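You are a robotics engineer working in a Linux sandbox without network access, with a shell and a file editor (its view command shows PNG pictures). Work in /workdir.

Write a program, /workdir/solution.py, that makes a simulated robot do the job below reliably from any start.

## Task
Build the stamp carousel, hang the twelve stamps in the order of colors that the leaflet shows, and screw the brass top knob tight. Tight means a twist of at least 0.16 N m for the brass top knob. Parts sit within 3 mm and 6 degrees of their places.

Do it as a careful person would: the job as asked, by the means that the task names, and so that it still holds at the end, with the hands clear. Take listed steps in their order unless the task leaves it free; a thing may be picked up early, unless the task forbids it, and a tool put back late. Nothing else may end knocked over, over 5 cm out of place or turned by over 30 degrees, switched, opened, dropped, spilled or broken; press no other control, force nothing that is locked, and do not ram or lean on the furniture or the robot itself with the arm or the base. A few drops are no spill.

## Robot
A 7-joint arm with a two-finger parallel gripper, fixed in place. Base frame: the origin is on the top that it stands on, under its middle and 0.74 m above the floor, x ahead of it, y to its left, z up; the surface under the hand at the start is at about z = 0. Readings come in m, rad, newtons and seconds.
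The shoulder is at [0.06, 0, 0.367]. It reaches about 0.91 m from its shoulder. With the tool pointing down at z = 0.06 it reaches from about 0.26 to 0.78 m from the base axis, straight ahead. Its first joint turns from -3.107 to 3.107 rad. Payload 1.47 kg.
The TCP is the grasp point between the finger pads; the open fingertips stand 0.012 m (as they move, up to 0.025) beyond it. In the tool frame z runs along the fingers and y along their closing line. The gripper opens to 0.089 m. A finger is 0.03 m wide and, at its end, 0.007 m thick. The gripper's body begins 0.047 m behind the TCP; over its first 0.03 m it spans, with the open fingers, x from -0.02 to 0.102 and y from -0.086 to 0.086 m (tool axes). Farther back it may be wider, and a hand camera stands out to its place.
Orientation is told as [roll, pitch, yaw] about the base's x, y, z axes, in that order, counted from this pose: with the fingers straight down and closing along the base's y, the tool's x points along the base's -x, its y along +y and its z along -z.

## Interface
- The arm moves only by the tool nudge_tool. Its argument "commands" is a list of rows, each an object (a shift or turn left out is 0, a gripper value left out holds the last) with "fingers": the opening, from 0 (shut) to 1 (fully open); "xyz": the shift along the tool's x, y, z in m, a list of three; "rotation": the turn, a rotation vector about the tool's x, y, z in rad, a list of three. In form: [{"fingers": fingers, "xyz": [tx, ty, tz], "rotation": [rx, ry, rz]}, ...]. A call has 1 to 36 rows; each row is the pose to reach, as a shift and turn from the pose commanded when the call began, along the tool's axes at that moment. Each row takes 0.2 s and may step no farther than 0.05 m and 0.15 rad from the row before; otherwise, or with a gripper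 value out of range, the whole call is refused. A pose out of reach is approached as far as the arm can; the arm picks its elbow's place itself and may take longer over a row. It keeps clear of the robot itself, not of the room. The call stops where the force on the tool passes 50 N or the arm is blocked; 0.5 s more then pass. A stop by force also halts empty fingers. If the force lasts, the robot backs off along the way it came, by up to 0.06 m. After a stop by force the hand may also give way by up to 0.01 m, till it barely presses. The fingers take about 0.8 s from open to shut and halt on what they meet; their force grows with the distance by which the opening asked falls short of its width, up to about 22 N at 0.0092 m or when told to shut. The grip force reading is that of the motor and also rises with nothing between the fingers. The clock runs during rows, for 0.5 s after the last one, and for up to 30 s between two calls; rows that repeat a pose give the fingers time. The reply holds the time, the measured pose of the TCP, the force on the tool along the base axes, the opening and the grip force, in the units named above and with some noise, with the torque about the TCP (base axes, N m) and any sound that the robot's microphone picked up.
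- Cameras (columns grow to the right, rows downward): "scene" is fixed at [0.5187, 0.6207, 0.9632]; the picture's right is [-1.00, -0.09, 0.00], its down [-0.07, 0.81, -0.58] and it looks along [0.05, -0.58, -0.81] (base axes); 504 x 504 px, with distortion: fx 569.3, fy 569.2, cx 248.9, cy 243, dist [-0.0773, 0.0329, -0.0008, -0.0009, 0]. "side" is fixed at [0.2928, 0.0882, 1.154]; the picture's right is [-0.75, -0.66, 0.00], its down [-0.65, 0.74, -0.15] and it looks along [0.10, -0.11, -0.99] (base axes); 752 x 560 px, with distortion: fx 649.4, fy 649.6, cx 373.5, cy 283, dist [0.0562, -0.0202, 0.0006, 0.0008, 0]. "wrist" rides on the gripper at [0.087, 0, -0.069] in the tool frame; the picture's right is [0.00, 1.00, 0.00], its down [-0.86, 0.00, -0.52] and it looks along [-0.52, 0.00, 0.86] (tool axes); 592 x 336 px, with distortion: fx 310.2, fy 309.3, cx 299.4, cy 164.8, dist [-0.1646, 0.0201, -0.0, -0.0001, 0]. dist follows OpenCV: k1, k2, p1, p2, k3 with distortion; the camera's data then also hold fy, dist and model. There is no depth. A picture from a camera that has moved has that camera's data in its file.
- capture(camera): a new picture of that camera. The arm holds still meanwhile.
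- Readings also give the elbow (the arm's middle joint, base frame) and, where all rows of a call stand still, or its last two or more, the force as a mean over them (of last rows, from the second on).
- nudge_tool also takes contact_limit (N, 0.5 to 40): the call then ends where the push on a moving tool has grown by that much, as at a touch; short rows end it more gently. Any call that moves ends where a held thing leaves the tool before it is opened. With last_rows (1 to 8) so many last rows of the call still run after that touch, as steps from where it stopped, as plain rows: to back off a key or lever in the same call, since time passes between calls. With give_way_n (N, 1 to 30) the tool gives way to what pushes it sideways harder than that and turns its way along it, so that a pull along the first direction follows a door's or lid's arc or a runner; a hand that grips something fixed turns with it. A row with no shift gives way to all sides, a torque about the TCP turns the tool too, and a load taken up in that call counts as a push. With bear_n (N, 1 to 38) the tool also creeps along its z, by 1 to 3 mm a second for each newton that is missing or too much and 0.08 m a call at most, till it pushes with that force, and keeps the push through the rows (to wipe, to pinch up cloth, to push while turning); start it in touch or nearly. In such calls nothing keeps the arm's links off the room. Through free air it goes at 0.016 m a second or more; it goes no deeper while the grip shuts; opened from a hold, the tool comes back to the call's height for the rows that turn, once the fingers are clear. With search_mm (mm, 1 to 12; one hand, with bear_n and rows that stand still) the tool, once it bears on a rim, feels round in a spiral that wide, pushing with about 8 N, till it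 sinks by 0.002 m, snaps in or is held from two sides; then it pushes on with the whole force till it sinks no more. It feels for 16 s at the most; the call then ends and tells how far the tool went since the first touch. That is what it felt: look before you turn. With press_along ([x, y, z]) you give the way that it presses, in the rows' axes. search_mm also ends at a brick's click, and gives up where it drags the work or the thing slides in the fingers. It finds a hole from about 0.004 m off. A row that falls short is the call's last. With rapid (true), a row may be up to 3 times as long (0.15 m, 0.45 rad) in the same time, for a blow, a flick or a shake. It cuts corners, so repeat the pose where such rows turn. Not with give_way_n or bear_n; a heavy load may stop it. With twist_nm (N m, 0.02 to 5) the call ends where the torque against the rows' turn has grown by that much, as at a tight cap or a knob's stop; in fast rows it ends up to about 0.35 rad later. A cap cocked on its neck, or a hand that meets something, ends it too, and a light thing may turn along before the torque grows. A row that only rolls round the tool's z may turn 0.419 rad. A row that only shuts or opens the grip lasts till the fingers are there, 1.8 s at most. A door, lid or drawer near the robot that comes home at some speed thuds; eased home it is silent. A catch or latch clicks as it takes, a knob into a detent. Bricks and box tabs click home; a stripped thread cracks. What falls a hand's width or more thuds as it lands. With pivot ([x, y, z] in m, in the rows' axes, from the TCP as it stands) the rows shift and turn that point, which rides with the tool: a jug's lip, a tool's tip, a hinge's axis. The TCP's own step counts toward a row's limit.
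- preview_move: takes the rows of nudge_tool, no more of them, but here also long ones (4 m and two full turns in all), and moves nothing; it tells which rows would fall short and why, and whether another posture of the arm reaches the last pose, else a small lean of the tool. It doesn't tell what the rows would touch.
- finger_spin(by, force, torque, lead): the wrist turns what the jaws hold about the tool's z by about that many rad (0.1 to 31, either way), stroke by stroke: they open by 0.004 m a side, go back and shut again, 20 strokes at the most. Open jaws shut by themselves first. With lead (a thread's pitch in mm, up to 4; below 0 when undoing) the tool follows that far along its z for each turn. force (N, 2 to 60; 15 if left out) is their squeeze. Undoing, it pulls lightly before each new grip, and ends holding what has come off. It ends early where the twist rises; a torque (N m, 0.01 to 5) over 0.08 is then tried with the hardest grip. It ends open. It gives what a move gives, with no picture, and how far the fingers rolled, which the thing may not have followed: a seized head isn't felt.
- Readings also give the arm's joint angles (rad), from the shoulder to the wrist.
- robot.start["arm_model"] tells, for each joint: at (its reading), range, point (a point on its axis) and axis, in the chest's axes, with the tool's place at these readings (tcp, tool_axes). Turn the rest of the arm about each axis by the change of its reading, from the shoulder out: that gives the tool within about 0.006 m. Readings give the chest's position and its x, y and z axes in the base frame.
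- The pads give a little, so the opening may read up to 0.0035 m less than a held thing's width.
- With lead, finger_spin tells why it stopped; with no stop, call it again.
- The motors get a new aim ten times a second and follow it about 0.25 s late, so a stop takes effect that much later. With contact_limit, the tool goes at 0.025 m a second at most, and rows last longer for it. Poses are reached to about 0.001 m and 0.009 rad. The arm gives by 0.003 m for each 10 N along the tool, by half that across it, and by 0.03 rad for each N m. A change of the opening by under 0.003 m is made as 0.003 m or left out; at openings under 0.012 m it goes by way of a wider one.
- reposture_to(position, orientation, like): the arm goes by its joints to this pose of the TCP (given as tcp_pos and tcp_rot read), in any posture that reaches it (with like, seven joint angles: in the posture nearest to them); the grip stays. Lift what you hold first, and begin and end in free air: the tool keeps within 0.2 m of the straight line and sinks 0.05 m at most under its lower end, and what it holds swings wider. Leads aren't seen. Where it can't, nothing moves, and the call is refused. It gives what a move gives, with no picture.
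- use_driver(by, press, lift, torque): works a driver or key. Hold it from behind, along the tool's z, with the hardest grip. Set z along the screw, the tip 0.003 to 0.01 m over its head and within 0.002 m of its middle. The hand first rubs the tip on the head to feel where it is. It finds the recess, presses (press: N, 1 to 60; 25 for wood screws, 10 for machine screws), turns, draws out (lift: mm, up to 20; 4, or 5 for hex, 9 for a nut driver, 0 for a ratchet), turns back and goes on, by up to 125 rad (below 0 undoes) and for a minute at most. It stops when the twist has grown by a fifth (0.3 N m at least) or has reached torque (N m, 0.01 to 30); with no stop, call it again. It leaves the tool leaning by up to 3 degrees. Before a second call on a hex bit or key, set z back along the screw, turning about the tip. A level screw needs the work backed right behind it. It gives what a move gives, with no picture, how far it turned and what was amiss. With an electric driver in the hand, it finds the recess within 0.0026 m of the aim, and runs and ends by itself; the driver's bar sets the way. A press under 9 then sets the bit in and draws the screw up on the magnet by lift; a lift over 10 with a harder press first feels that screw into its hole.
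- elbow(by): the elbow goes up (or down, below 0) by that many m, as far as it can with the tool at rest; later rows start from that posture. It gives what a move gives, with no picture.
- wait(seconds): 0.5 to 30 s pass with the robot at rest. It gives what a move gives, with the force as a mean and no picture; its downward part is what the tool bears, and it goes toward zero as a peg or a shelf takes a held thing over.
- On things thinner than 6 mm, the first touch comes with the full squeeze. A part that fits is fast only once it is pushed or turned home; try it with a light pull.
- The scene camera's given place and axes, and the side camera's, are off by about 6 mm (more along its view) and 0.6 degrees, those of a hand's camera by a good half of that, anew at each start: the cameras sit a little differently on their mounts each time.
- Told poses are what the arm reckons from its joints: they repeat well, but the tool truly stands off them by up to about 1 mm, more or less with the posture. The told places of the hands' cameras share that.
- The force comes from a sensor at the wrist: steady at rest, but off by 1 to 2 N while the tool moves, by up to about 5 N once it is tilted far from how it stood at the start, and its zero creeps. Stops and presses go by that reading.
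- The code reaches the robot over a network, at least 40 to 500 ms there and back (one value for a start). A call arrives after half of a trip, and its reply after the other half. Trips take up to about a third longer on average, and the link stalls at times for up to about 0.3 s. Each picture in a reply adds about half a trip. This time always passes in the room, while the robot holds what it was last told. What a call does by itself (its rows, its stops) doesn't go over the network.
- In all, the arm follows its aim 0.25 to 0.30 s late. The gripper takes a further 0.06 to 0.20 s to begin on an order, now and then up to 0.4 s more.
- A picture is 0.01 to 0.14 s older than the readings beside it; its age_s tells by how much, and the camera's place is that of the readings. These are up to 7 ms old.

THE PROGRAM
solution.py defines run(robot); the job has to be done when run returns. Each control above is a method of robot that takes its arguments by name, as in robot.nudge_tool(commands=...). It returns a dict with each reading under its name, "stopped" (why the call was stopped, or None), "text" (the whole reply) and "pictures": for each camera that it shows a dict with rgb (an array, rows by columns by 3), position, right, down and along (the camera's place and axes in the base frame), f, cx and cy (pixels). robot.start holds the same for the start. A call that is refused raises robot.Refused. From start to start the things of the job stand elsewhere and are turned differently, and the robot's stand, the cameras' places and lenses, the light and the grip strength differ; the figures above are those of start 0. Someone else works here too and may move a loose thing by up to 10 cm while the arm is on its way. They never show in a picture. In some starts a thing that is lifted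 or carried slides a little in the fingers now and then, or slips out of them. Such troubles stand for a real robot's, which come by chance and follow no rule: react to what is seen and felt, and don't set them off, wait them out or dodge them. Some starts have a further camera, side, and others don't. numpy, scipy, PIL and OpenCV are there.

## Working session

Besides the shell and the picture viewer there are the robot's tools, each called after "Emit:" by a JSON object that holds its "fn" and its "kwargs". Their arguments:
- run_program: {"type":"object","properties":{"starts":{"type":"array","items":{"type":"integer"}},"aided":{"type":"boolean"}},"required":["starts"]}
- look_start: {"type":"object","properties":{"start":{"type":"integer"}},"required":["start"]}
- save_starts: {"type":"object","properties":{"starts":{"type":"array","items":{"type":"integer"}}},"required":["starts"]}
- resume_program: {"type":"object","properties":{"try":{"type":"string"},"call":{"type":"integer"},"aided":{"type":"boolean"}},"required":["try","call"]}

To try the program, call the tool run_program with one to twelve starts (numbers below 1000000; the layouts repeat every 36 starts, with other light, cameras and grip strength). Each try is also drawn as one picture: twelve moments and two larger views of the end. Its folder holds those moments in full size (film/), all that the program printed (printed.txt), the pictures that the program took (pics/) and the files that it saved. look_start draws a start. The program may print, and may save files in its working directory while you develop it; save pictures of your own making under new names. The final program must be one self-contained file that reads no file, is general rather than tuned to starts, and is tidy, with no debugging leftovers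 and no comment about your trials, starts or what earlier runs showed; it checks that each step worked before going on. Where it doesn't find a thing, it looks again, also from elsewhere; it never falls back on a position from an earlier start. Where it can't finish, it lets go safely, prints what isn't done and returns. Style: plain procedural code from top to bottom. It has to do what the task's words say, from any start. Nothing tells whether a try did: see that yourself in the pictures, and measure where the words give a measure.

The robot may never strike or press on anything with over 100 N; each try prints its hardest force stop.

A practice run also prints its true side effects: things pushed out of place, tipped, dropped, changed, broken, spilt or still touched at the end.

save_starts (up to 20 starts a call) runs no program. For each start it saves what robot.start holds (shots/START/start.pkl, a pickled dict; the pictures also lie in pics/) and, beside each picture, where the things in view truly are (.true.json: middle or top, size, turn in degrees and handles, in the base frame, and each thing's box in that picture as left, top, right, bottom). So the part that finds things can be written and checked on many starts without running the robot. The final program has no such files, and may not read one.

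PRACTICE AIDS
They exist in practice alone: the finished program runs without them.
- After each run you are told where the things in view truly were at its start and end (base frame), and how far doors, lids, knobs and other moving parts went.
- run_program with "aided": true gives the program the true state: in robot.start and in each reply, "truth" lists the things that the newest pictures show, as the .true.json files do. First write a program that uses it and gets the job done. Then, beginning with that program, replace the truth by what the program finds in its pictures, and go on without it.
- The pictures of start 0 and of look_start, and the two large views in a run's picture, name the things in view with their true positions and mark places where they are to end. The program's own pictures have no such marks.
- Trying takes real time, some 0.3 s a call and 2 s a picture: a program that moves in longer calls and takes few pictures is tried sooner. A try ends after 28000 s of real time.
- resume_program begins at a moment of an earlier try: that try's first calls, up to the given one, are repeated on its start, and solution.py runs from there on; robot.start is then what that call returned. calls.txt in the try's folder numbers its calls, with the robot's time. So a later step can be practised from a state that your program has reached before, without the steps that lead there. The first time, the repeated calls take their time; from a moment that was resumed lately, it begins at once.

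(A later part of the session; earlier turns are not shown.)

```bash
        place = candidates(views, make_thing('stand', [0.35, 0, 0]), 0.55, 0.008, 1)[0]['p']
        views = []
        for roll in np.radians([-45, -135, -225, -315]):
            travel(robot, place + 0.4 * UP, posture(azimuth(place) + roll, 0.14 + 0.05 * attempt), FULL_OPENING)
            views.append(look(robot))
        stands = discover(views[1:], 'stand', place, 0.2, 1, [])
        if stands:
            calibrate(views, stands)
            state['leaflet'] = find_leaflet(views, stands[0]['p'])
            if state['leaflet'] is not None:
                state['stand'] = dict(stands[0], where='table')
                return views
        views.append(fixed_view(robot.capture(camera='scene')['pictures']['scene']))
    raise Trouble("the stand and the leaflet can't be found")


STOCK = {'large rack': 1, 'small rack': 1, 'dish': 1, 'stamp': 12, 'long sleeve': 2, 'knob': 1, 'short sleeve': 1}


def take_stock(views, kinds):
    """Notes all loose parts of these kinds that the views show."""
    state['things'] = []
    for kind in kinds:
        found = discover(views, kind, state['stand']['p'], 0.55, STOCK[kind], in_sight())
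        state['things'] += [dict(thing, name=kind, where='table') for thing in found if is_on_the_table(thing)]


def is_on_the_table(thing):
    """Whether a thing is neither behind the leaflet nor in the robot's foot, where only a false likeness can be."""
    x, y, _ = (middle_of(thing) - state['leaflet']['p']) @ state['leaflet']['R']
    return y < (0 if abs(x) < 0.2 else 0.17) and radius_of(thing['p']) > 0.11


def survey(robot):
    """Finds all parts, and where the hand camera truly sits."""
    wide = look_round(robot)
    take_stock(wide, ('large rack', 'small rack', 'dish', 'stamp'))
    groups = [[thing['p'] for thing in state['things'] if (thing['kind'] == 'stamp') == stamps] for stamps in (False, True)]
    near = []
    for group, rolls in zip(groups, ((-5.5, -1.1), (-1.5, -2.8))):
        if group:
            near += look_twice(robot, np.mean(group, 0), rolls)
    rod = measure_rod(robot)
    calibrate(wide + near + rod, [state['stand']] + [thing for thing in state['things'] if thing['kind'] != 'dish'])
    state['mount']['slack'] = 6
    fit(rod, [state['stand']], FLAT)
    fit(wide + near + rod, [state['leaflet']], FLAT_TURNING)
    take_stock(wide + near, STOCK)
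    for thing in state['things']:
        if thing['kind'] == 'stamp':
            thing['colour'] = head_colour(near + rod, thing)
    state['things'] = [thing for thing in state['things'] if thing.get('colour', 0) is not None]
    for kind, count in STOCK.items():
        for _ in range(count - sum(thing['kind'] == kind for thing in state['things'])):
            state['things'].append(dict(make_thing(kind, state['stand']['p']), name=kind, where='lost'))
            hunt(robot, state['things'][-1])


def read_leaflet(robot):
    """Gives each stamp the rack and the slot that the leaflet's drawing from above shows for its colour."""
    leaflet = state['leaflet']
    stamps = [thing for thing in state['things'] if thing['kind'] == 'stamp']
    heads = np.array([stamp['colour'] for stamp in stamps])
    for aside, distance in ((-0.9, 0.25), (-0.5, 0.3), (-1.2, 0.28)):
        view = look_at(robot, on_sheet(leaflet, *np.array(PLAN_PLACE)), yaw_of(leaflet) + np.pi / 2 + aside, 0.62, distance)
        picture = None if view is None else plan_picture(view, leaflet)
        if picture is not None:
            dots = plan_colours(picture)
            gaps = colour_gaps(dots - dots.mean(0), heads - heads.mean(0))
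            places, order = linear_sum_assignment(gaps ** 2)
            if gaps[places, order].max() < 0.45:
                for place, k in zip(places, order):
                    rack = part('large rack' if place < 8 else 'small rack')
                    stamps[k].update(rack=rack, slot=place % 8, name=f"stamp for slot {place % 8 + 1} of the {rack['name']}")
                return
    raise Trouble("the order of the colours can't be read")


def part(kind):
    return next(thing for thing in state['things'] if thing['kind'] == kind and (kind in RACKS or thing['where'] != 'stand'))


def recognise(views, found, wanted):
    """The part that a newly found thing is: the wanted one, unless it is a stamp more like another that has gone."""
    colour = head_colour(views, found) if found['kind'] == 'stamp' else None
    if colour is None:
        return wanted
    if 'colour' not in wanted:
        wanted['colour'] = colour
    gone = [thing for thing in things_at('lost', 'table') if 'colour' in thing
            and (thing['where'] == 'lost' or not is_seen(settle(views, thing, in_sight())))]
    return gone[np.argmin(colour_gaps([colour], [thing['colour'] for thing in gone]))]


def hunt(robot, thing):
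    """Looks for a part that isn't where it was, standing or fallen: first there, then farther and farther round."""
    thing['where'] = 'lost'
    last = middle_of(thing) * (1, 1, 0)
    rings = [(0, 1), (0.2, 6), (0.42, 10)]
    for place in [last + radius * heading(2 * np.pi * k / count) for radius, count in rings for k in range(count)]:
        if not is_on_the_table(make_thing('knob', place)) or radius_of(place) > 0.9:
            continue
        views = look_twice(robot, place, distance=0.34)
        for guess in [guess for view in views for guess in discover([view], thing['kind'], place, 0.2, 2, in_sight(), fallen=True)]:
            if not is_on_the_table(guess):
                continue
            close = look_twice(robot, middle_of(guess), distance=0.24)
            for found in discover(close, thing['kind'], middle_of(guess), 0.04, 1, in_sight(), fallen=True):
                recognise(close, found, thing).update(p=found['p'], R=found['R'], where='table')
            if thing['where'] == 'table':
                return
    raise Trouble(f"the {thing['name']} can't be found")
E
cat > src/h_handling.py <<'E'


# ---------------------------------------------------------------- picking up and putting down

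# The tool frame turned so that its x-y plane is the plane of the finger pads.
PAD_FRAME = turn([np.pi / 2, 0, 0])
SEATS = {'large rack': 0.072, 'small rack': 0.142, 'short sleeve': 0.162, 'dish': 0.188, 'knob': 0.2235}


def lean_of(held):
    """The lean of the hand at which a held part is upright."""
    return np.arctan2(-held['R'][0, 2], -held['R'][2, 2])


def carrying_pose(held, place, yaw):
    """The tool pose at which a held part stands upright at a place."""
    R = posture(yaw, lean_of(held))
    return place - R @ held['p'], R


def in_tool(thing, p, R):
    """A part as the fingers hold it when they shut at a tool pose: they centre it between them."""
    own_p, own_R = R.T @ (thing['p'] - p), R.T @ thing['R']
    square_up = np.cross(own_R[:, 2], own_R[:, 2] * (1, 0, 1))
    return dict(thing, p=own_p * (1, 0, 1), R=turn(square_up) @ own_R)


def grasp_pose(thing, yaw, lean):
    """The tool pose at which the fingers take a part as deeply as they may."""
    width, _, lowest, _ = GRIPS[thing['kind']]
    R = posture(yaw, lean)
    if is_upright(thing):
        across = 0.0 if thing['kind'] == 'long sleeve' else 0.013 * lean
        grip = thing['p'] + lowest * thing['R'][:, 2]
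    else:
        across = np.clip(0.015 * lean, -0.012, 0.012)
        grip = thing['p'] + (0.045 if thing['kind'] == 'stamp' else 0.55 * HEIGHTS[thing['kind']]) * thing['R'][:, 2]
        grip[2] = max(grip[2] - width / 2, 0) + 0.002
    return grip + (0.015 - abs(across)) * abs(np.sin(lean)) * UP - R @ (across, 0, fingertip(width)), R


def suits(held):
    """Whether a part can go to its place as it is held."""
    lean = lean_of(held)
    if abs(lean) > 0.85:
        return False
    p, R = carrying_pose(held, held.get('seat', 0) * UP, 0)
    width, _, lowest, _ = GRIPS[held['kind']]
    fingertips = hand_corners(p, R, hand_blocks(width)[:2])[:, 2].min() - held.get('seat', 0)
    if held['kind'] == 'stamp':
        return 0.03 < lean < 0.5 and HEAD_UNDERSIDE + 0.0005 < fingertips < 0.048
    return fingertips > min(lowest, 0.004) - 0.002 and room(p, R, width, SURFACES['stand']) > 0.004


def plan_grasp(thing, refused):
    """The best way to take a part, but for those near the refused ones: best is one that suits its place."""
    _, opening, _, best_lean = GRIPS[thing['kind']]
    if is_upright(thing):
        yaws = azimuth(thing['p']) - np.arange(0.3, 5.6, 0.15)
        leans = best_lean + np.arange(-0.65, 0.66, 0.05)
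    else:
        yaws = np.arctan2(thing['R'][1, 2], thing['R'][0, 2]) + np.array([0, np.pi])[:, None] + np.array([-0.15, 0, 0.15])
        leans = np.arange(-0.95, 0.9, 0.1)
    plans = []
    for lean in leans[np.abs(leans) < 0.96]:
        for k, yaw in enumerate(np.ravel(yaws)):
            p, R = grasp_pose(thing, yaw, lean)
            if k == 0 or not is_upright(thing):
                held = in_tool(thing, p, R)
                unfit = 2 * abs(lean_of(held) - best_lean) + 6 * (not suits(held)) + 6 * (abs(lean_of(held)) > 1.02)
            if all(abs(wrap(yaw - other['yaw'])) + abs(lean - other['lean']) > 0.2 for other in refused):
                plans.append({'cost': unfit + 0.3 * abs(wrap(yaw - azimuth(p) + 1.6)), 'yaw': yaw, 'lean': lean, 'opening': opening,
                              'poses': [(p - back * R[:, 2], R) for back in (0, 0.035, 0.075)]})
    plan = best_plan(plans, obstacles(but=[thing]))
    if plan is None:
        raise Trouble(f"there is no room to take the {thing['name']}")
    return plan


def is_itself(view, found, thing):
    """Whether a part found at a thing's place is that thing."""
    if not is_seen(found):
        return False
    colour = head_colour([view], found) if thing['kind'] == 'stamp' else None
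    return colour is None or colour_gaps([colour], [thing['colour']])[0, 0] < 0.45


def grip(robot, thing, p, R):
    """Shuts the fingers on a part at a tool pose; tells whether they hold it."""
    width, opening, _, _ = GRIPS[thing['kind']]
    line(robot, p, R, step=0.005, contact_limit=4)
    if np.linalg.norm(state['p'] - p) < 0.004 and abs(set_fingers(robot, 0) - width) < 0.004:
        thing.update(in_tool(thing, state['p'], state['R']), where='hand')
        return True
    set_fingers(robot, opening)
    line(robot, state['p'] - 0.06 * R[:, 2])
    return False


def pick(robot, thing):
    """Picks a part up from the table, wherever it is by now."""
    refused = []
    for _ in range(6):
        if thing['where'] == 'lost':
            hunt(robot, thing)
        plan = plan_grasp(thing, refused)
        travel(robot, *plan['poses'][-1], plan['opening'])
        view = look(robot)
        found = settle([view], thing, in_sight(), 0.012)
        if not is_itself(view, found, thing):
            thing['where'] = 'lost'
            continue
        thing.update(p=found['p'], R=found['R'])
        if grip(robot, thing, *grasp_pose(thing, plan['yaw'], plan['lean'])):
            state['vacated'].append(in_world(thing))
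            lift(robot)
            return
        refused.append(plan)
    raise Trouble(f"the {thing['name']} can't be picked up")


def lift(robot):
    """Lifts what is held off the table; next to the robot's own plate, the hand draws back as it rises."""
    p, R = state['p'], state['R']
    if min(room(p + rise * UP, R, state['reply']['gripper_width'], ROBOT_PLATE, holding()) for rise in (0.02, 0.04, 0.07)) < 0.01:
        line(robot, p + 0.004 * UP - 0.02 * R[:, 2], step=0.004, contact_limit=12)
        line(robot, state['p'] + 0.02 * UP + 0.025 * heading(np.arctan2(-R[1, 2], -R[0, 2])), step=0.008, contact_limit=12)
    follow(robot, straight((state['p'], R), (state['p'] + 0.014 * UP, R), 0.007)
           + straight((state['p'] + 0.014 * UP, R), (state['p'] + 0.065 * UP, R), 0.02))


def release(robot, where):
    """Opens the fingers and draws them back along their length."""
    held = holding()
    held.update(in_world(held), where=where)
    set_fingers(robot, GRIPS[held['kind']][0] + 0.011)
    follow(robot, straight((state['p'], state['R']), (state['p'] - 0.02 * state['R'][:, 2], state['R']), 0.008)
           + straight((state['p'] - 0.02 * state['R'][:, 2], state['R']), (state['p'] - 0.06 * state['R'][:, 2], state['R']), 0.02))


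def see_in_hand(view):
    """Notes how the held part sits in the fingers, in case it has slid."""
    held = holding()
    pads = dict(view, tool_p=np.zeros(3), tool_R=PAD_FRAME)
    guess = dict(held, p=PAD_FRAME @ held['p'], R=PAD_FRAME @ held['R'])
    best = dict(guess)
    fit([pads], [best], np.array([0.001, 0.001, 0, 0, 0, 0.02]))
    for trial in candidates([pads], guess, 0.014, 0.002, 3, np.arange(-0.6, 0.61, 0.06)):
        fit([pads], [trial], FLAT_TURNING)
        if trial['match'] > best['match'] + 0.08:
            best = trial
    state['in hand'] = best['match'], PAD_FRAME.T @ (middle_of(best) - middle_of(guess)), wrap(yaw_of(best) - yaw_of(guess))
    if best['match'] > 0.4:
        held.update(p=PAD_FRAME.T @ best['p'], R=PAD_FRAME.T @ best['R'])


def put_down(robot):
    """Stands the held part on a free spot."""
    held = holding()
    spots = [thing['p'] for thing in state['vacated'] if thing['kind'] != 'long sleeve' and RADII[thing['kind']] >= RADII[held['kind']]]
    spots += [state['stand']['p'] + (0.16 + RADII[held['kind']]) * heading(yaw_of(state['leaflet']) - np.pi / 2 + aside) for aside in (-0.3, 0, 0.3)]
    points = obstacles()
    plans = []
    for spot in spots:
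        gap = np.linalg.norm((points - spot)[:, :2], axis=1).min() - RADII[held['kind']]
        for roll in np.arange(0.4, 5.6, 0.3) if gap > 0.02 else ():
            p, R = carrying_pose(held, spot, azimuth(spot) - roll)
            plans.append({'cost': 0.1 / min(gap, 0.1) + 3 * abs(radius_of(spot) - 0.45) + 0.3 * abs(roll - 1.6),
                          'opening': GRIPS[held['kind']][1], 'poses': [(p, R), (p + 0.03 * UP, R), (p - 0.06 * R[:, 2], R)]})
    plan = best_plan(plans, points)
    if plan is None:
        raise Trouble(f"there is no room to put the {held['name']} down")
    p, R = plan['poses'][0]
    travel(robot, p + 0.03 * UP, R)
    line(robot, p - 0.012 * UP, R, step=0.004, contact_limit=2.5)
    release(robot, 'table')
    held.update(p=np.array([*held['p'][:2], np.clip(held['p'][2], 0, TRAY_FLOOR)]), R=turn(UP * yaw_of(held)))


def fetch(robot, thing):
    """Gets a part into the fingers in a way that suits its place, putting it down for a new grip if need be."""
    for _ in range(4):
        if thing['where'] != 'hand':
            pick(robot, thing)
        if suits(thing):
            return
        put_down(robot)
    raise Trouble(f"the {thing['name']} can't be gripped as its place needs")


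# ---------------------------------------------------------------- threading parts onto the rod

def on_rod(held, height, yaw):
    return carrying_pose(held, state['stand']['p'] * (1, 1, 0) + height * UP, yaw)


def held_height():
    return in_world(holding())['p'][2]


def threading_yaw(held):
    plans = []
    for roll in np.arange(0.4, 5.6, 0.2):
        yaw = azimuth(state['stand']['p']) - roll
        p, R = on_rod(held, held['seat'], yaw)
        plans.append({'cost': 0.5 * abs(roll - 1.4), 'yaw': yaw, 'opening': GRIPS[held['kind']][0] + 0.011,
                      'poses': [(p, R), (p - 0.06 * R[:, 2], R), on_rod(held, ROD_TOP + 0.03, yaw)]})
    plan = best_plan(plans, obstacles(but=things_at('stand') + [state['stand']]))
    if plan is None:
        raise Trouble(f"there is no room to put the {held['name']} on the rod")
    return plan['yaw']


def steer(robot, p, R):
    """Goes to a pose, more closely than one move does."""
    for _ in range(3):
        line(robot, p, R, step=0.01)
        if np.linalg.norm((state['p'] - p)[:2]) < 0.0007:
            return


def lower_to(robot, height):
    """Lowers the held part along the rod till it rests or is at the height, easing it sideways where it binds."""
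    for _ in range(4):
        if line(robot, state['p'] - (held_height() - height) * UP, step=0.005, contact_limit=4) or held_height() < height + 0.007:
            return
        before = held_height()
        note(robot.nudge_tool(commands=[{}], bear_n=6, search_mm=4, press_along=[float(v) for v in -state['R'][2]]))
        check_grip()
        if held_height() > before - 0.002 or held_height() < height + 0.007:
            return


def thread(robot, thing):
    """Slides a part down the rod to its seat, and keeps hold of it."""
    fetch(robot, thing)
    yaw = threading_yaw(thing)
    travel(robot, *on_rod(thing, ROD_TOP + 0.03, yaw))
    view = look(robot)
    see_in_hand(view)
    if not suits(thing):
        raise Trouble(f"the {thing['name']} has slid in the fingers")
    rod = settle([view], state['stand'], carousel(), 0.003)
    state['rod seen'] = rod['match'], rod['p'] - state['stand']['p']
    if rod['match'] < 0.35 or abs((rod['p'] - state['stand']['p']) @ state['R'][:, 1]) > 0.002:
        measure_rod(robot)
        yaw = threading_yaw(thing)
        travel(robot, *on_rod(thing, ROD_TOP + 0.03, yaw))
    steer(robot, *on_rod(thing, ROD_TOP + 0.005, yaw))
    lower_to(robot, thing['seat'] - 0.004)
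    aside = np.linalg.norm((in_world(thing)['p'] - state['stand']['p'])[:2])
    if abs(held_height() - thing['seat']) > 0.0035 or aside > 0.007:
        line(robot, state['p'] + (ROD_TOP + 0.03 - held_height()) * UP, step=0.005, contact_limit=15)
        measure_rod(robot)
        raise Trouble(f"the {thing['name']} didn't go down to its seat")


def mount(robot, thing):
    """Puts a part on the rod and lets go of it."""
    thread(robot, thing)
    release(robot, 'stand')
    thing['R'] = turn(UP * yaw_of(thing))
    arrange()


# ---------------------------------------------------------------- hanging the stamps

def hanging_pose(held, rack, angle, out=0.0, up=0.0):
    """The tool pose at which a held stamp is at its place in a slot at an angle, or so far outside and above it."""
    return carrying_pose(held, hanging_place(rack, angle) + out * heading(angle) + up * UP, angle + np.pi)


def hanging_side(rack, angles, sweep):
    """The best of the angles round the rod for the hand to work at and then swing clockwise by the sweep; None if none will do."""
    stamp = make_thing('stamp', np.zeros(3))
    held = in_tool(stamp, *grasp_pose(stamp, 0, GRIPS['stamp'][3]))
    plans = [{'cost': abs(wrap(angle + np.pi - azimuth(rack['p']) + 0.9)), 'angle': angle, 'opening': 0.035,
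              'poses': [hanging_pose(held, rack, angle, 0.037)] + [hanging_pose(held, rack, angle - swing) for swing in np.linspace(0, sweep, 3)]}
             for angle in angles]
    plan = best_plan(plans, obstacles(but=things_at('stand', 'rack') + [state['stand']]))
    return None if plan is None else plan['angle']


def see_rack(robot, rack, angle):
    """Looks down on a rack from one side, notes how it is turned, and gives the picture."""
    for attempt in range(3):
        travel(robot, rack['p'] + (0.085 + 0.02 * attempt) * heading(angle) + (0.17 + 0.03 * attempt) * UP, posture(angle + np.pi, 0.2))
        view = look(robot)
        found = settle([view], rack, [thing for thing in carousel() if thing['where'] != 'rack'], 0.006)
        rack['R'] = found['R']
        arrange()
        found = dict(rack, p=found['p'])
        fit([view], [found], FLAT_TURNING, [thing for thing in carousel() + [state['stand']] if thing is not rack])
        state['rack seen'] = found['match'], found['p'] - rack['p'], yaw_of(found)
        if found['match'] > 0.45 and np.linalg.norm(found['p'] - rack['p']) < 0.003:
            rack['R'] = found['R']
            arrange()
            return view
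        measure_rod(robot)
    raise Trouble(f"the {rack['name']} can't be made out on the rod")


def head_in(view, stamp):
    """A hung stamp's head as a view shows it."""
    return settle([view], dict(stamp, kind='head'), [thing for thing in carousel() if thing is not stamp and thing is not stamp['rack']], 0.005)


def seat_stamp(robot, start, end):
    """Turns the rack by the held stamp, whose neck is in a slot, from one angle to another, and lets the stamp down."""
    held = holding()
    rack, swing = held['rack'], wrap(end - start)
    if abs(swing) > 0.02:
        follow(robot, spaced(lambda s: hanging_pose(held, rack, start + s * swing, 0, 0.008), 0.005), contact_limit=8)
    line(robot, *hanging_pose(held, rack, end, 0, -0.003), step=0.003, contact_limit=2.5)
    rack['R'] = turn(UP * (end - held['slot'] * pitch_of(rack['kind'])))
    release(robot, 'rack')
    arrange()


def hang(robot, stamp, side, end):
    """Hangs a stamp in its slot, which has to be near the given side, and leaves that slot at the end angle."""
    rack = stamp['rack']
    fetch(robot, stamp)
    see_in_hand(see_rack(robot, rack, side))
    if not suits(stamp):
        raise Trouble(f"the {stamp['name']} has slid in the fingers")
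    angle = slot_angle(stamp)
    outside = hanging_pose(stamp, rack, angle, 0.037, 0.01)
    follow(robot, straight((state['p'], state['R']), (outside[0] + 0.08 * UP, outside[1]), 0.03) + straight((outside[0] + 0.08 * UP, outside[1]), outside, 0.02))
    inside = hanging_pose(stamp, rack, angle, 0, 0.01)
    line(robot, *inside, step=0.004, contact_limit=3)
    if np.linalg.norm(state['p'] - inside[0]) > 0.003:
        line(robot, *outside, step=0.005)
        raise Trouble(f"the {stamp['name']} didn't go into its slot")
    seat_stamp(robot, angle, end)
    head = head_in(see_rack(robot, rack, (side + end) / 2), stamp)
    state['head seen'] = head['match'], turn(-UP * end) @ (head['p'] - stamp['p'])
    if not is_seen(head):
        stamp['where'] = 'lost'
        raise Trouble(f"the {stamp['name']} didn't stay in its slot")


def fill_rack(robot, rack):
    """Hangs a rack's stamps one after the other from the same side, turning the rack on by a slot each time."""
    count, pitch = RACKS[rack['kind']][0], pitch_of(rack['kind'])
    side = hanging_side(rack, np.arange(0, 2 * np.pi, 0.1), pitch)
    if side is None:
        raise Trouble(f"there is no room to hang stamps on the {rack['name']}")
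    see_rack(robot, rack, side)
    last, final = count - 1, side
    if rack['kind'] == 'small rack':
        above = yaw_of(part('large rack')) + np.arange(count) * pitch
        last = int(np.argmin(np.abs(wrap(above - side + pitch / 2))))
        final = side + wrap(above[last] - side)
    order = [(last + 1 + k) % count for k in range(count)]
    first = hanging_side(rack, yaw_of(rack) + np.arange(count) * pitch, 0)
    rack['R'] = turn(UP * (first - order[0] * pitch))
    for slot in order:
        stamp = next(thing for thing in state['things'] if thing.get('rack') is rack and thing['slot'] == slot)
        persist(hang, robot, stamp, side + wrap(slot_angle(stamp) - side), final if slot == last else side - pitch)


# ---------------------------------------------------------------- the knob

def screw_on(robot, knob):
    """Sets the knob on the rod and turns it down till it is tight."""
    thread(robot, knob)
    axis = in_world(knob)['p']
    knob.update(in_world(knob), where='stand')
    yaw = np.arctan2(state['R'][1, 1], state['R'][0, 1]) - np.pi / 2
    upright = grasp_pose(make_thing('knob', axis), yaw, 0)
    if np.linalg.norm((state['p'] - axis)[:2]) > 0.001 or state['R'][2, 2] > -0.9995:
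        set_fingers(robot, 0.042)
        steer(robot, *upright)
    for _ in range(6):
        reply = note(robot.finger_spin(by=31, force=15, torque=0.24, lead=1.25))
        if reply['stopped']:
            break
    line(robot, state['p'] + 0.08 * UP)
    arrange()
    if 'torque' not in str(reply['stopped']):
        raise Trouble("the knob didn't come tight")
E
cat > src/i_run.py <<'E'


# ---------------------------------------------------------------- the job

def persist(step, robot, *arguments):
    """Carries out a step, starting it anew when something goes wrong on the way."""
    for attempt in range(6):
        try:
            return step(robot, *arguments)
        except Trouble as trouble:
            print(f'Trouble: {trouble}.')
            if attempt == 5:
                raise


def add(robot, kind, seat):
    """Puts the next part of a kind on the rod."""
    thing = max((t for t in things_at('table', 'lost') if t['kind'] == kind), key=lambda t: radius_of(t['p']))
    thing['seat'] = seat
    persist(screw_on if kind == 'knob' else mount, robot, thing)


def run(robot):
    start_up(robot)
    state['vacated'] = []
    try:
        survey(robot)
        read_leaflet(robot)
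        add(robot, 'long sleeve', 0.022)
        add(robot, 'large rack', 0.072)
        fill_rack(robot, part('large rack'))
        measure_rod(robot)
        add(robot, 'long sleeve', 0.092)
        add(robot, 'small rack', 0.142)
        fill_rack(robot, part('small rack'))
        measure_rod(robot)
        add(robot, 'short sleeve', 0.162)
        add(robot, 'dish', 0.188)
        add(robot, 'knob', 0.2235)
        look_twice(robot, state['stand']['p'] + 0.12 * UP, slant=0.7)
        print('Done.')
    except Trouble as trouble:
        print(f'Not done: {trouble}.')
E
cat > dev/dbg.py <<'E'

# ---- debugging wrapper (development only)
import pickle as _pk, time as _time, traceback as _tb, builtins as _bi
np.set_printoptions(precision=4,suppress=True,linewidth=220)
_log=open('log.txt','w',buffering=1); _depth=[0]
def L(*a): _bi.print(*a,file=_log)
def print(*a): L('PRINT',*a); _bi.print('t%.0f'%state['reply']['time'],*a)
def _short(a):
    if isinstance(a,dict) and 'kind' in a: return '%s@%s'%(a.get('name',a['kind']),np.round(a['p'],4))
    if isinstance(a,dict) and 'poses' in a: return str({k:round(float(v),3) for k,v in a.items() if k!='poses'})
    if isinstance(a,(float,np.floating)): return '%.4f'%a
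    if isinstance(a,(str,int,bool)): return str(a)
    if isinstance(a,np.ndarray) and a.size<=3: return str(a)
    return ''
def _trace(name):
    f=globals()[name]
    def g(*a,**k):
        L('>'*(_depth[0]+1),name,*[s for s in map(_short,a) if s]); _depth[0]+=1; old=state.get('tag'); state['tag']=name
        try: r=f(*a,**k)
        finally: _depth[0]-=1; state['tag']=old
        notes=[(key,state.pop(key)) for key in list(state) if key.endswith(' seen') or key=='in hand']
        if notes or _short(r): L('<'*(_depth[0]+1),name,_short(r),*['%s: %s'%(k,' '.join(map(_short,v))) for k,v in notes])
        if name in('survey','read_leaflet'): L(*[_short(t)+' m%.2f'%t.get('match',0) for t in state['things']+[state['stand'],state['leaflet']]]); L('mount',state['mount']['p']-state['told']['p'],Rotation.from_matrix(state['told']['R'].T@state['mount']['R']).as_rotvec())
        return r
    globals()[name]=g
for _n in 'survey look_round measure_rod read_leaflet hunt plan_grasp pick lift release see_in_hand put_down thread lower_to see_rack hang seat_stamp screw_on restore_posture'.split()+globals().get('_MORE',[]):
    if _n in globals(): _trace(_n)
def _plain(t): return {k:v for k,v in t.items() if k!='rack'}
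class Spy:
    def __init__(s,r): s.r=r; s.start=r.start; s.Refused=r.Refused; s.n=0; s.k=0; s.truth=r.start.get('truth')
    def __getattr__(s,name):
        f=getattr(s.r,name)
        def g(**kw):
            try: r=f(**kw)
            except s.Refused as e: L('   REFUSED',name,e); raise
            s.n+=1
            if name=='capture':
                for c,p in r['pictures'].items():
                    p=dict(p); p['w']=state['reply']['gripper_width']; p['truth']=r.get('truth'); p['tag']=state.get('tag',''); p['n']=s.n; p['mount']=dict(state.get('mount',{})); p['told']=state.get('told'); p['camera']=c
                    p['things']=[_plain(t) for t in state['things']]; p['stand']=state['stand']; p['leaflet']=state['leaflet']; p['rgb']=cv2.imencode('.png',p['rgb'])[1]
                    s.k+=1; _pk.dump(p,open('v%03d.pkl'%s.k,'wb')); L('   [%d] picture v%03d %s'%(s.n,s.k,c))
            else:
                ex=[l[:150] for l in r['text'].split('\n') if l.split(':')[0] not in ('time','tcp_pos','tcp_rot','contact_force','moment','gripper_width','gripper_force','joint angles','elbow','chest position','chest axes',"joints allow a turn about the tool's z of",'mean force')]
                ex=[l.replace('the force on the tool changed by as much as was asked; the commanded pose now lies on the row\'s line, as far along as the tool got','touch') for l in ex]
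                L('   [%d] %s%s t%.0f'%(s.n,name[:5],len(kw.get('commands',[])),r['time']),r['tcp_pos'],np.round(r['tcp_rot'],2).tolist(),'F',r['contact_force'],'w',r['gripper_width'],'q',np.round(r['joint angles'],1).tolist(),*ex)
                if 'heard' in r['text']: _bi.print('t%.0f'%r['time'],[l for l in ex if 'heard' in l])
            return r
        return g
_run=run
def run(robot):
    try: _run(Spy(robot))
    except Exception: L(_tb.format_exc()); _bi.print(_tb.format_exc()[-500:])
E
cat > mk.sh <<'E'
#!/bin/bash
# usage: mk.sh [final | experiment.py]
cd /workdir
if [ "$1" = final ]; then cat src/*.py > solution.py; else cat src/*.py $1 dev/dbg.py > solution.py; fi
python -m py_compile solution.py && wc -l solution.py
E
python - <<'E'
s=open('/workdir/dev/v.py').read()
s=s.replace("'/workdir/src/[a-d]_*.py'","'/workdir/src/*.py'")
s=s.replace("    if isinstance(pic,str): pic=pickle.load(open(pic,'rb'))","    if isinstance(pic,str): pic=loadv(pic)")
s=s.replace("p=pickle.load(open(f'{d}/v{i:03d}.pkl','rb')); out","p=loadv(f'{d}/v{i:03d}.pkl'); out")
s=s.replace("def mount_of(s):","def loadv(f):\n    p=pickle.load(open(f,'rb'))\n    if p['rgb'].ndim<3: p['rgb']=cv2.imdecode(p['rgb'],1)\n    return p\ndef mount_of(s):")
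open('/workdir/dev/v.py','w').write(s)
s=open('/workdir/dev/show.py').read()
s=s.replace("im=cv2.resize(p['rgb']","p['rgb']=p['rgb'] if p['rgb'].ndim==3 else cv2.imdecode(p['rgb'],1); im=cv2.resize(p['rgb']").replace("runs/%s*'","runs/%s'")
open('/workdir/dev/show.py','w').write(s)
E
./mk.sh; df -h /workdir | tail -1; du -sh runs
```

```text
1532 solution.py
/dev/vda        252G  2.0G   80G   3% /
341M	runs
```

```bash
cd /workdir && ls && wc -l src/*.py dev/*.py && cat mk.sh && cat src/a_head.py src/b_shapes.py
```

```text
__pycache__
dev
mk.sh
pics
runs
shots
solution.py
src
start0
tools.py
view
     5 src/a_head.py
    76 src/b_shapes.py
   357 src/c_vision.py
   106 src/d_finding.py
   151 src/e_motion.py
   160 src/f_room.py
   200 src/g_looking.py
   382 src/h_handling.py
    43 src/i_run.py
    40 dev/base.py
    52 dev/dbg.py
    45 dev/e1.py
    52 dev/e2.py
    20 dev/e3.py
    45 dev/e4.py
    23 dev/e5.py
    14 dev/fing.py
    54 dev/shape.py
    10 dev/show.py
    26 dev/t1.py
    24 dev/t10.py
    12 dev/t2.py
    19 dev/t3.py
    15 dev/t4.py
    12 dev/t5.py
    17 dev/t6.py
    40 dev/t7.py
    11 dev/t8.py
     8 dev/t9.py
    55 dev/v.py
  2074 total
#!/bin/bash
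# usage: mk.sh [final | experiment.py]
cd /workdir
if [ "$1" = final ]; then cat src/*.py > solution.py; else cat src/*.py $1 dev/dbg.py > solution.py; fi
python -m py_compile solution.py && wc -l solution.py
import cv2
import numpy as np
from scipy.optimize import linear_sum_assignment
from scipy.spatial.transform import Rotation

# ---------------------------------------------------------------- the parts

# Round parts as stacks of convex slices; a slice is a list of (radius, height) rings in mm.
SLICES = {
    'stand': [[(69.8, 0), (70, 7), (5, 22)], [(4, 23), (4, 227), (2.9, 229)]],
    'long sleeve': [[(10, 0), (10, 49.6)], [(10, 49.6)], [(5.7, 49.6)]],
    'short sleeve': [[(10, 0), (10, 25.6)], [(10, 25.6)], [(5.7, 25.6)]],
    'large rack': [[(13.9, 3.3), (13.9, 19.8)], [(13.9, 19.8)], [(4.1, 19.8)]],
    'small rack': [[(13.9, 3.3), (13.9, 19.8)], [(13.9, 19.8)], [(4.1, 19.8)]],
    'dish': [[(32.5, 0), (38, 13)], [(38, 13)], [(9, 3.5), (9, 27.8)], [(9, 27.8)], [(4.1, 27.8)]],
    'knob': [[(13.8, 0), (14, 18), (8.8, 21.4), (1, 23.4)], [(14, 18)]],
    'stamp': [[(14, 0), (15.2, 3.3), (15.1, 11.8)], [(4.7, 13.5), (4.7, 35)],
              [(10.6, 35.6), (11.7, 40.5), (11.7, 48), (9.7, 53), (6, 55.3)]],
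}
SLICES['head'] = SLICES['stamp'][2:]
# Racks: number of slots, radius of the disc, of a slot's bottom and of a hung stamp.
RACKS = {'large rack': (8, 0.0802, 0.0569, 0.063), 'small rack': (4, 0.0582, 0.0349, 0.041)}
DISC, HALF_SLOT, MOUTH = 0.003, 0.0057, 0.0087
HEAD_UNDERSIDE, ROD_TOP, TRAY_FLOOR = 0.0356, 0.229, 0.004
UP = np.array([0.0, 0.0, 1.0])


def turn(vector):
    return Rotation.from_rotvec(vector).as_matrix()


def heading(angle):
    return np.array([np.cos(angle), np.sin(angle), 0.0])


def wrap(angle, period=2 * np.pi):
    return (angle + period / 2) % period - period / 2


def make_thing(kind, position, yaw=0.0):
    return {'kind': kind, 'p': np.array(position, float), 'R': turn(UP * yaw)}


def yaw_of(thing):
    return np.arctan2(thing['R'][1, 0], thing['R'][0, 0])


def ring_points(rings):
    angles = np.linspace(0, 2 * np.pi, 48, endpoint=False)
    return np.vstack([np.c_[r * np.cos(angles), r * np.sin(angles), np.full(48, z)] for r, z in rings]) / 1000


def disc_outline(kind):
    """Counter-clockwise corners of a rack's slotted disc."""
    slots, radius, bottom, _ = RACKS[kind]
    mouth = np.arcsin(MOUTH / radius)
    wall = [(x, y, 0) for x, y in ((radius - 0.005, -HALF_SLOT), (bottom, -HALF_SLOT), (bottom, HALF_SLOT), (radius - 0.005, HALF_SLOT))]
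    rim = [radius * heading(a) for a in np.linspace(mouth, 2 * np.pi / slots - mouth, 5)]
    sector = np.array(wall + rim)
    return np.vstack([sector @ turn(UP * 2 * np.pi * k / slots).T for k in range(slots)])


SHEET_LEAN = turn([1.053, 0, 0])
MESHES = {kind: [ring_points(rings) for rings in slices] for kind, slices in SLICES.items()}
MESHES['leaflet'] = [np.array([(x, y, 0) for x in (-0.211, 0.211) for y in (0, 0.304)]) @ SHEET_LEAN.T]
DISCS = {kind: disc_outline(kind) for kind in RACKS}

HEIGHTS = {kind: max(mesh[:, 2].max() for mesh in meshes) for kind, meshes in MESHES.items()}
RADII = {kind: RACKS[kind][1] if kind in RACKS else max(mesh[:, 0].max() for mesh in meshes) for kind, meshes in MESHES.items()}


def pitch_of(kind):
    return 2 * np.pi / RACKS[kind][0]


def middle_of(thing):
    return thing['p'] + HEIGHTS[thing['kind']] / 2 * thing['R'][:, 2]


def is_upright(thing):
    return thing['R'][2, 2] > 0.95
```

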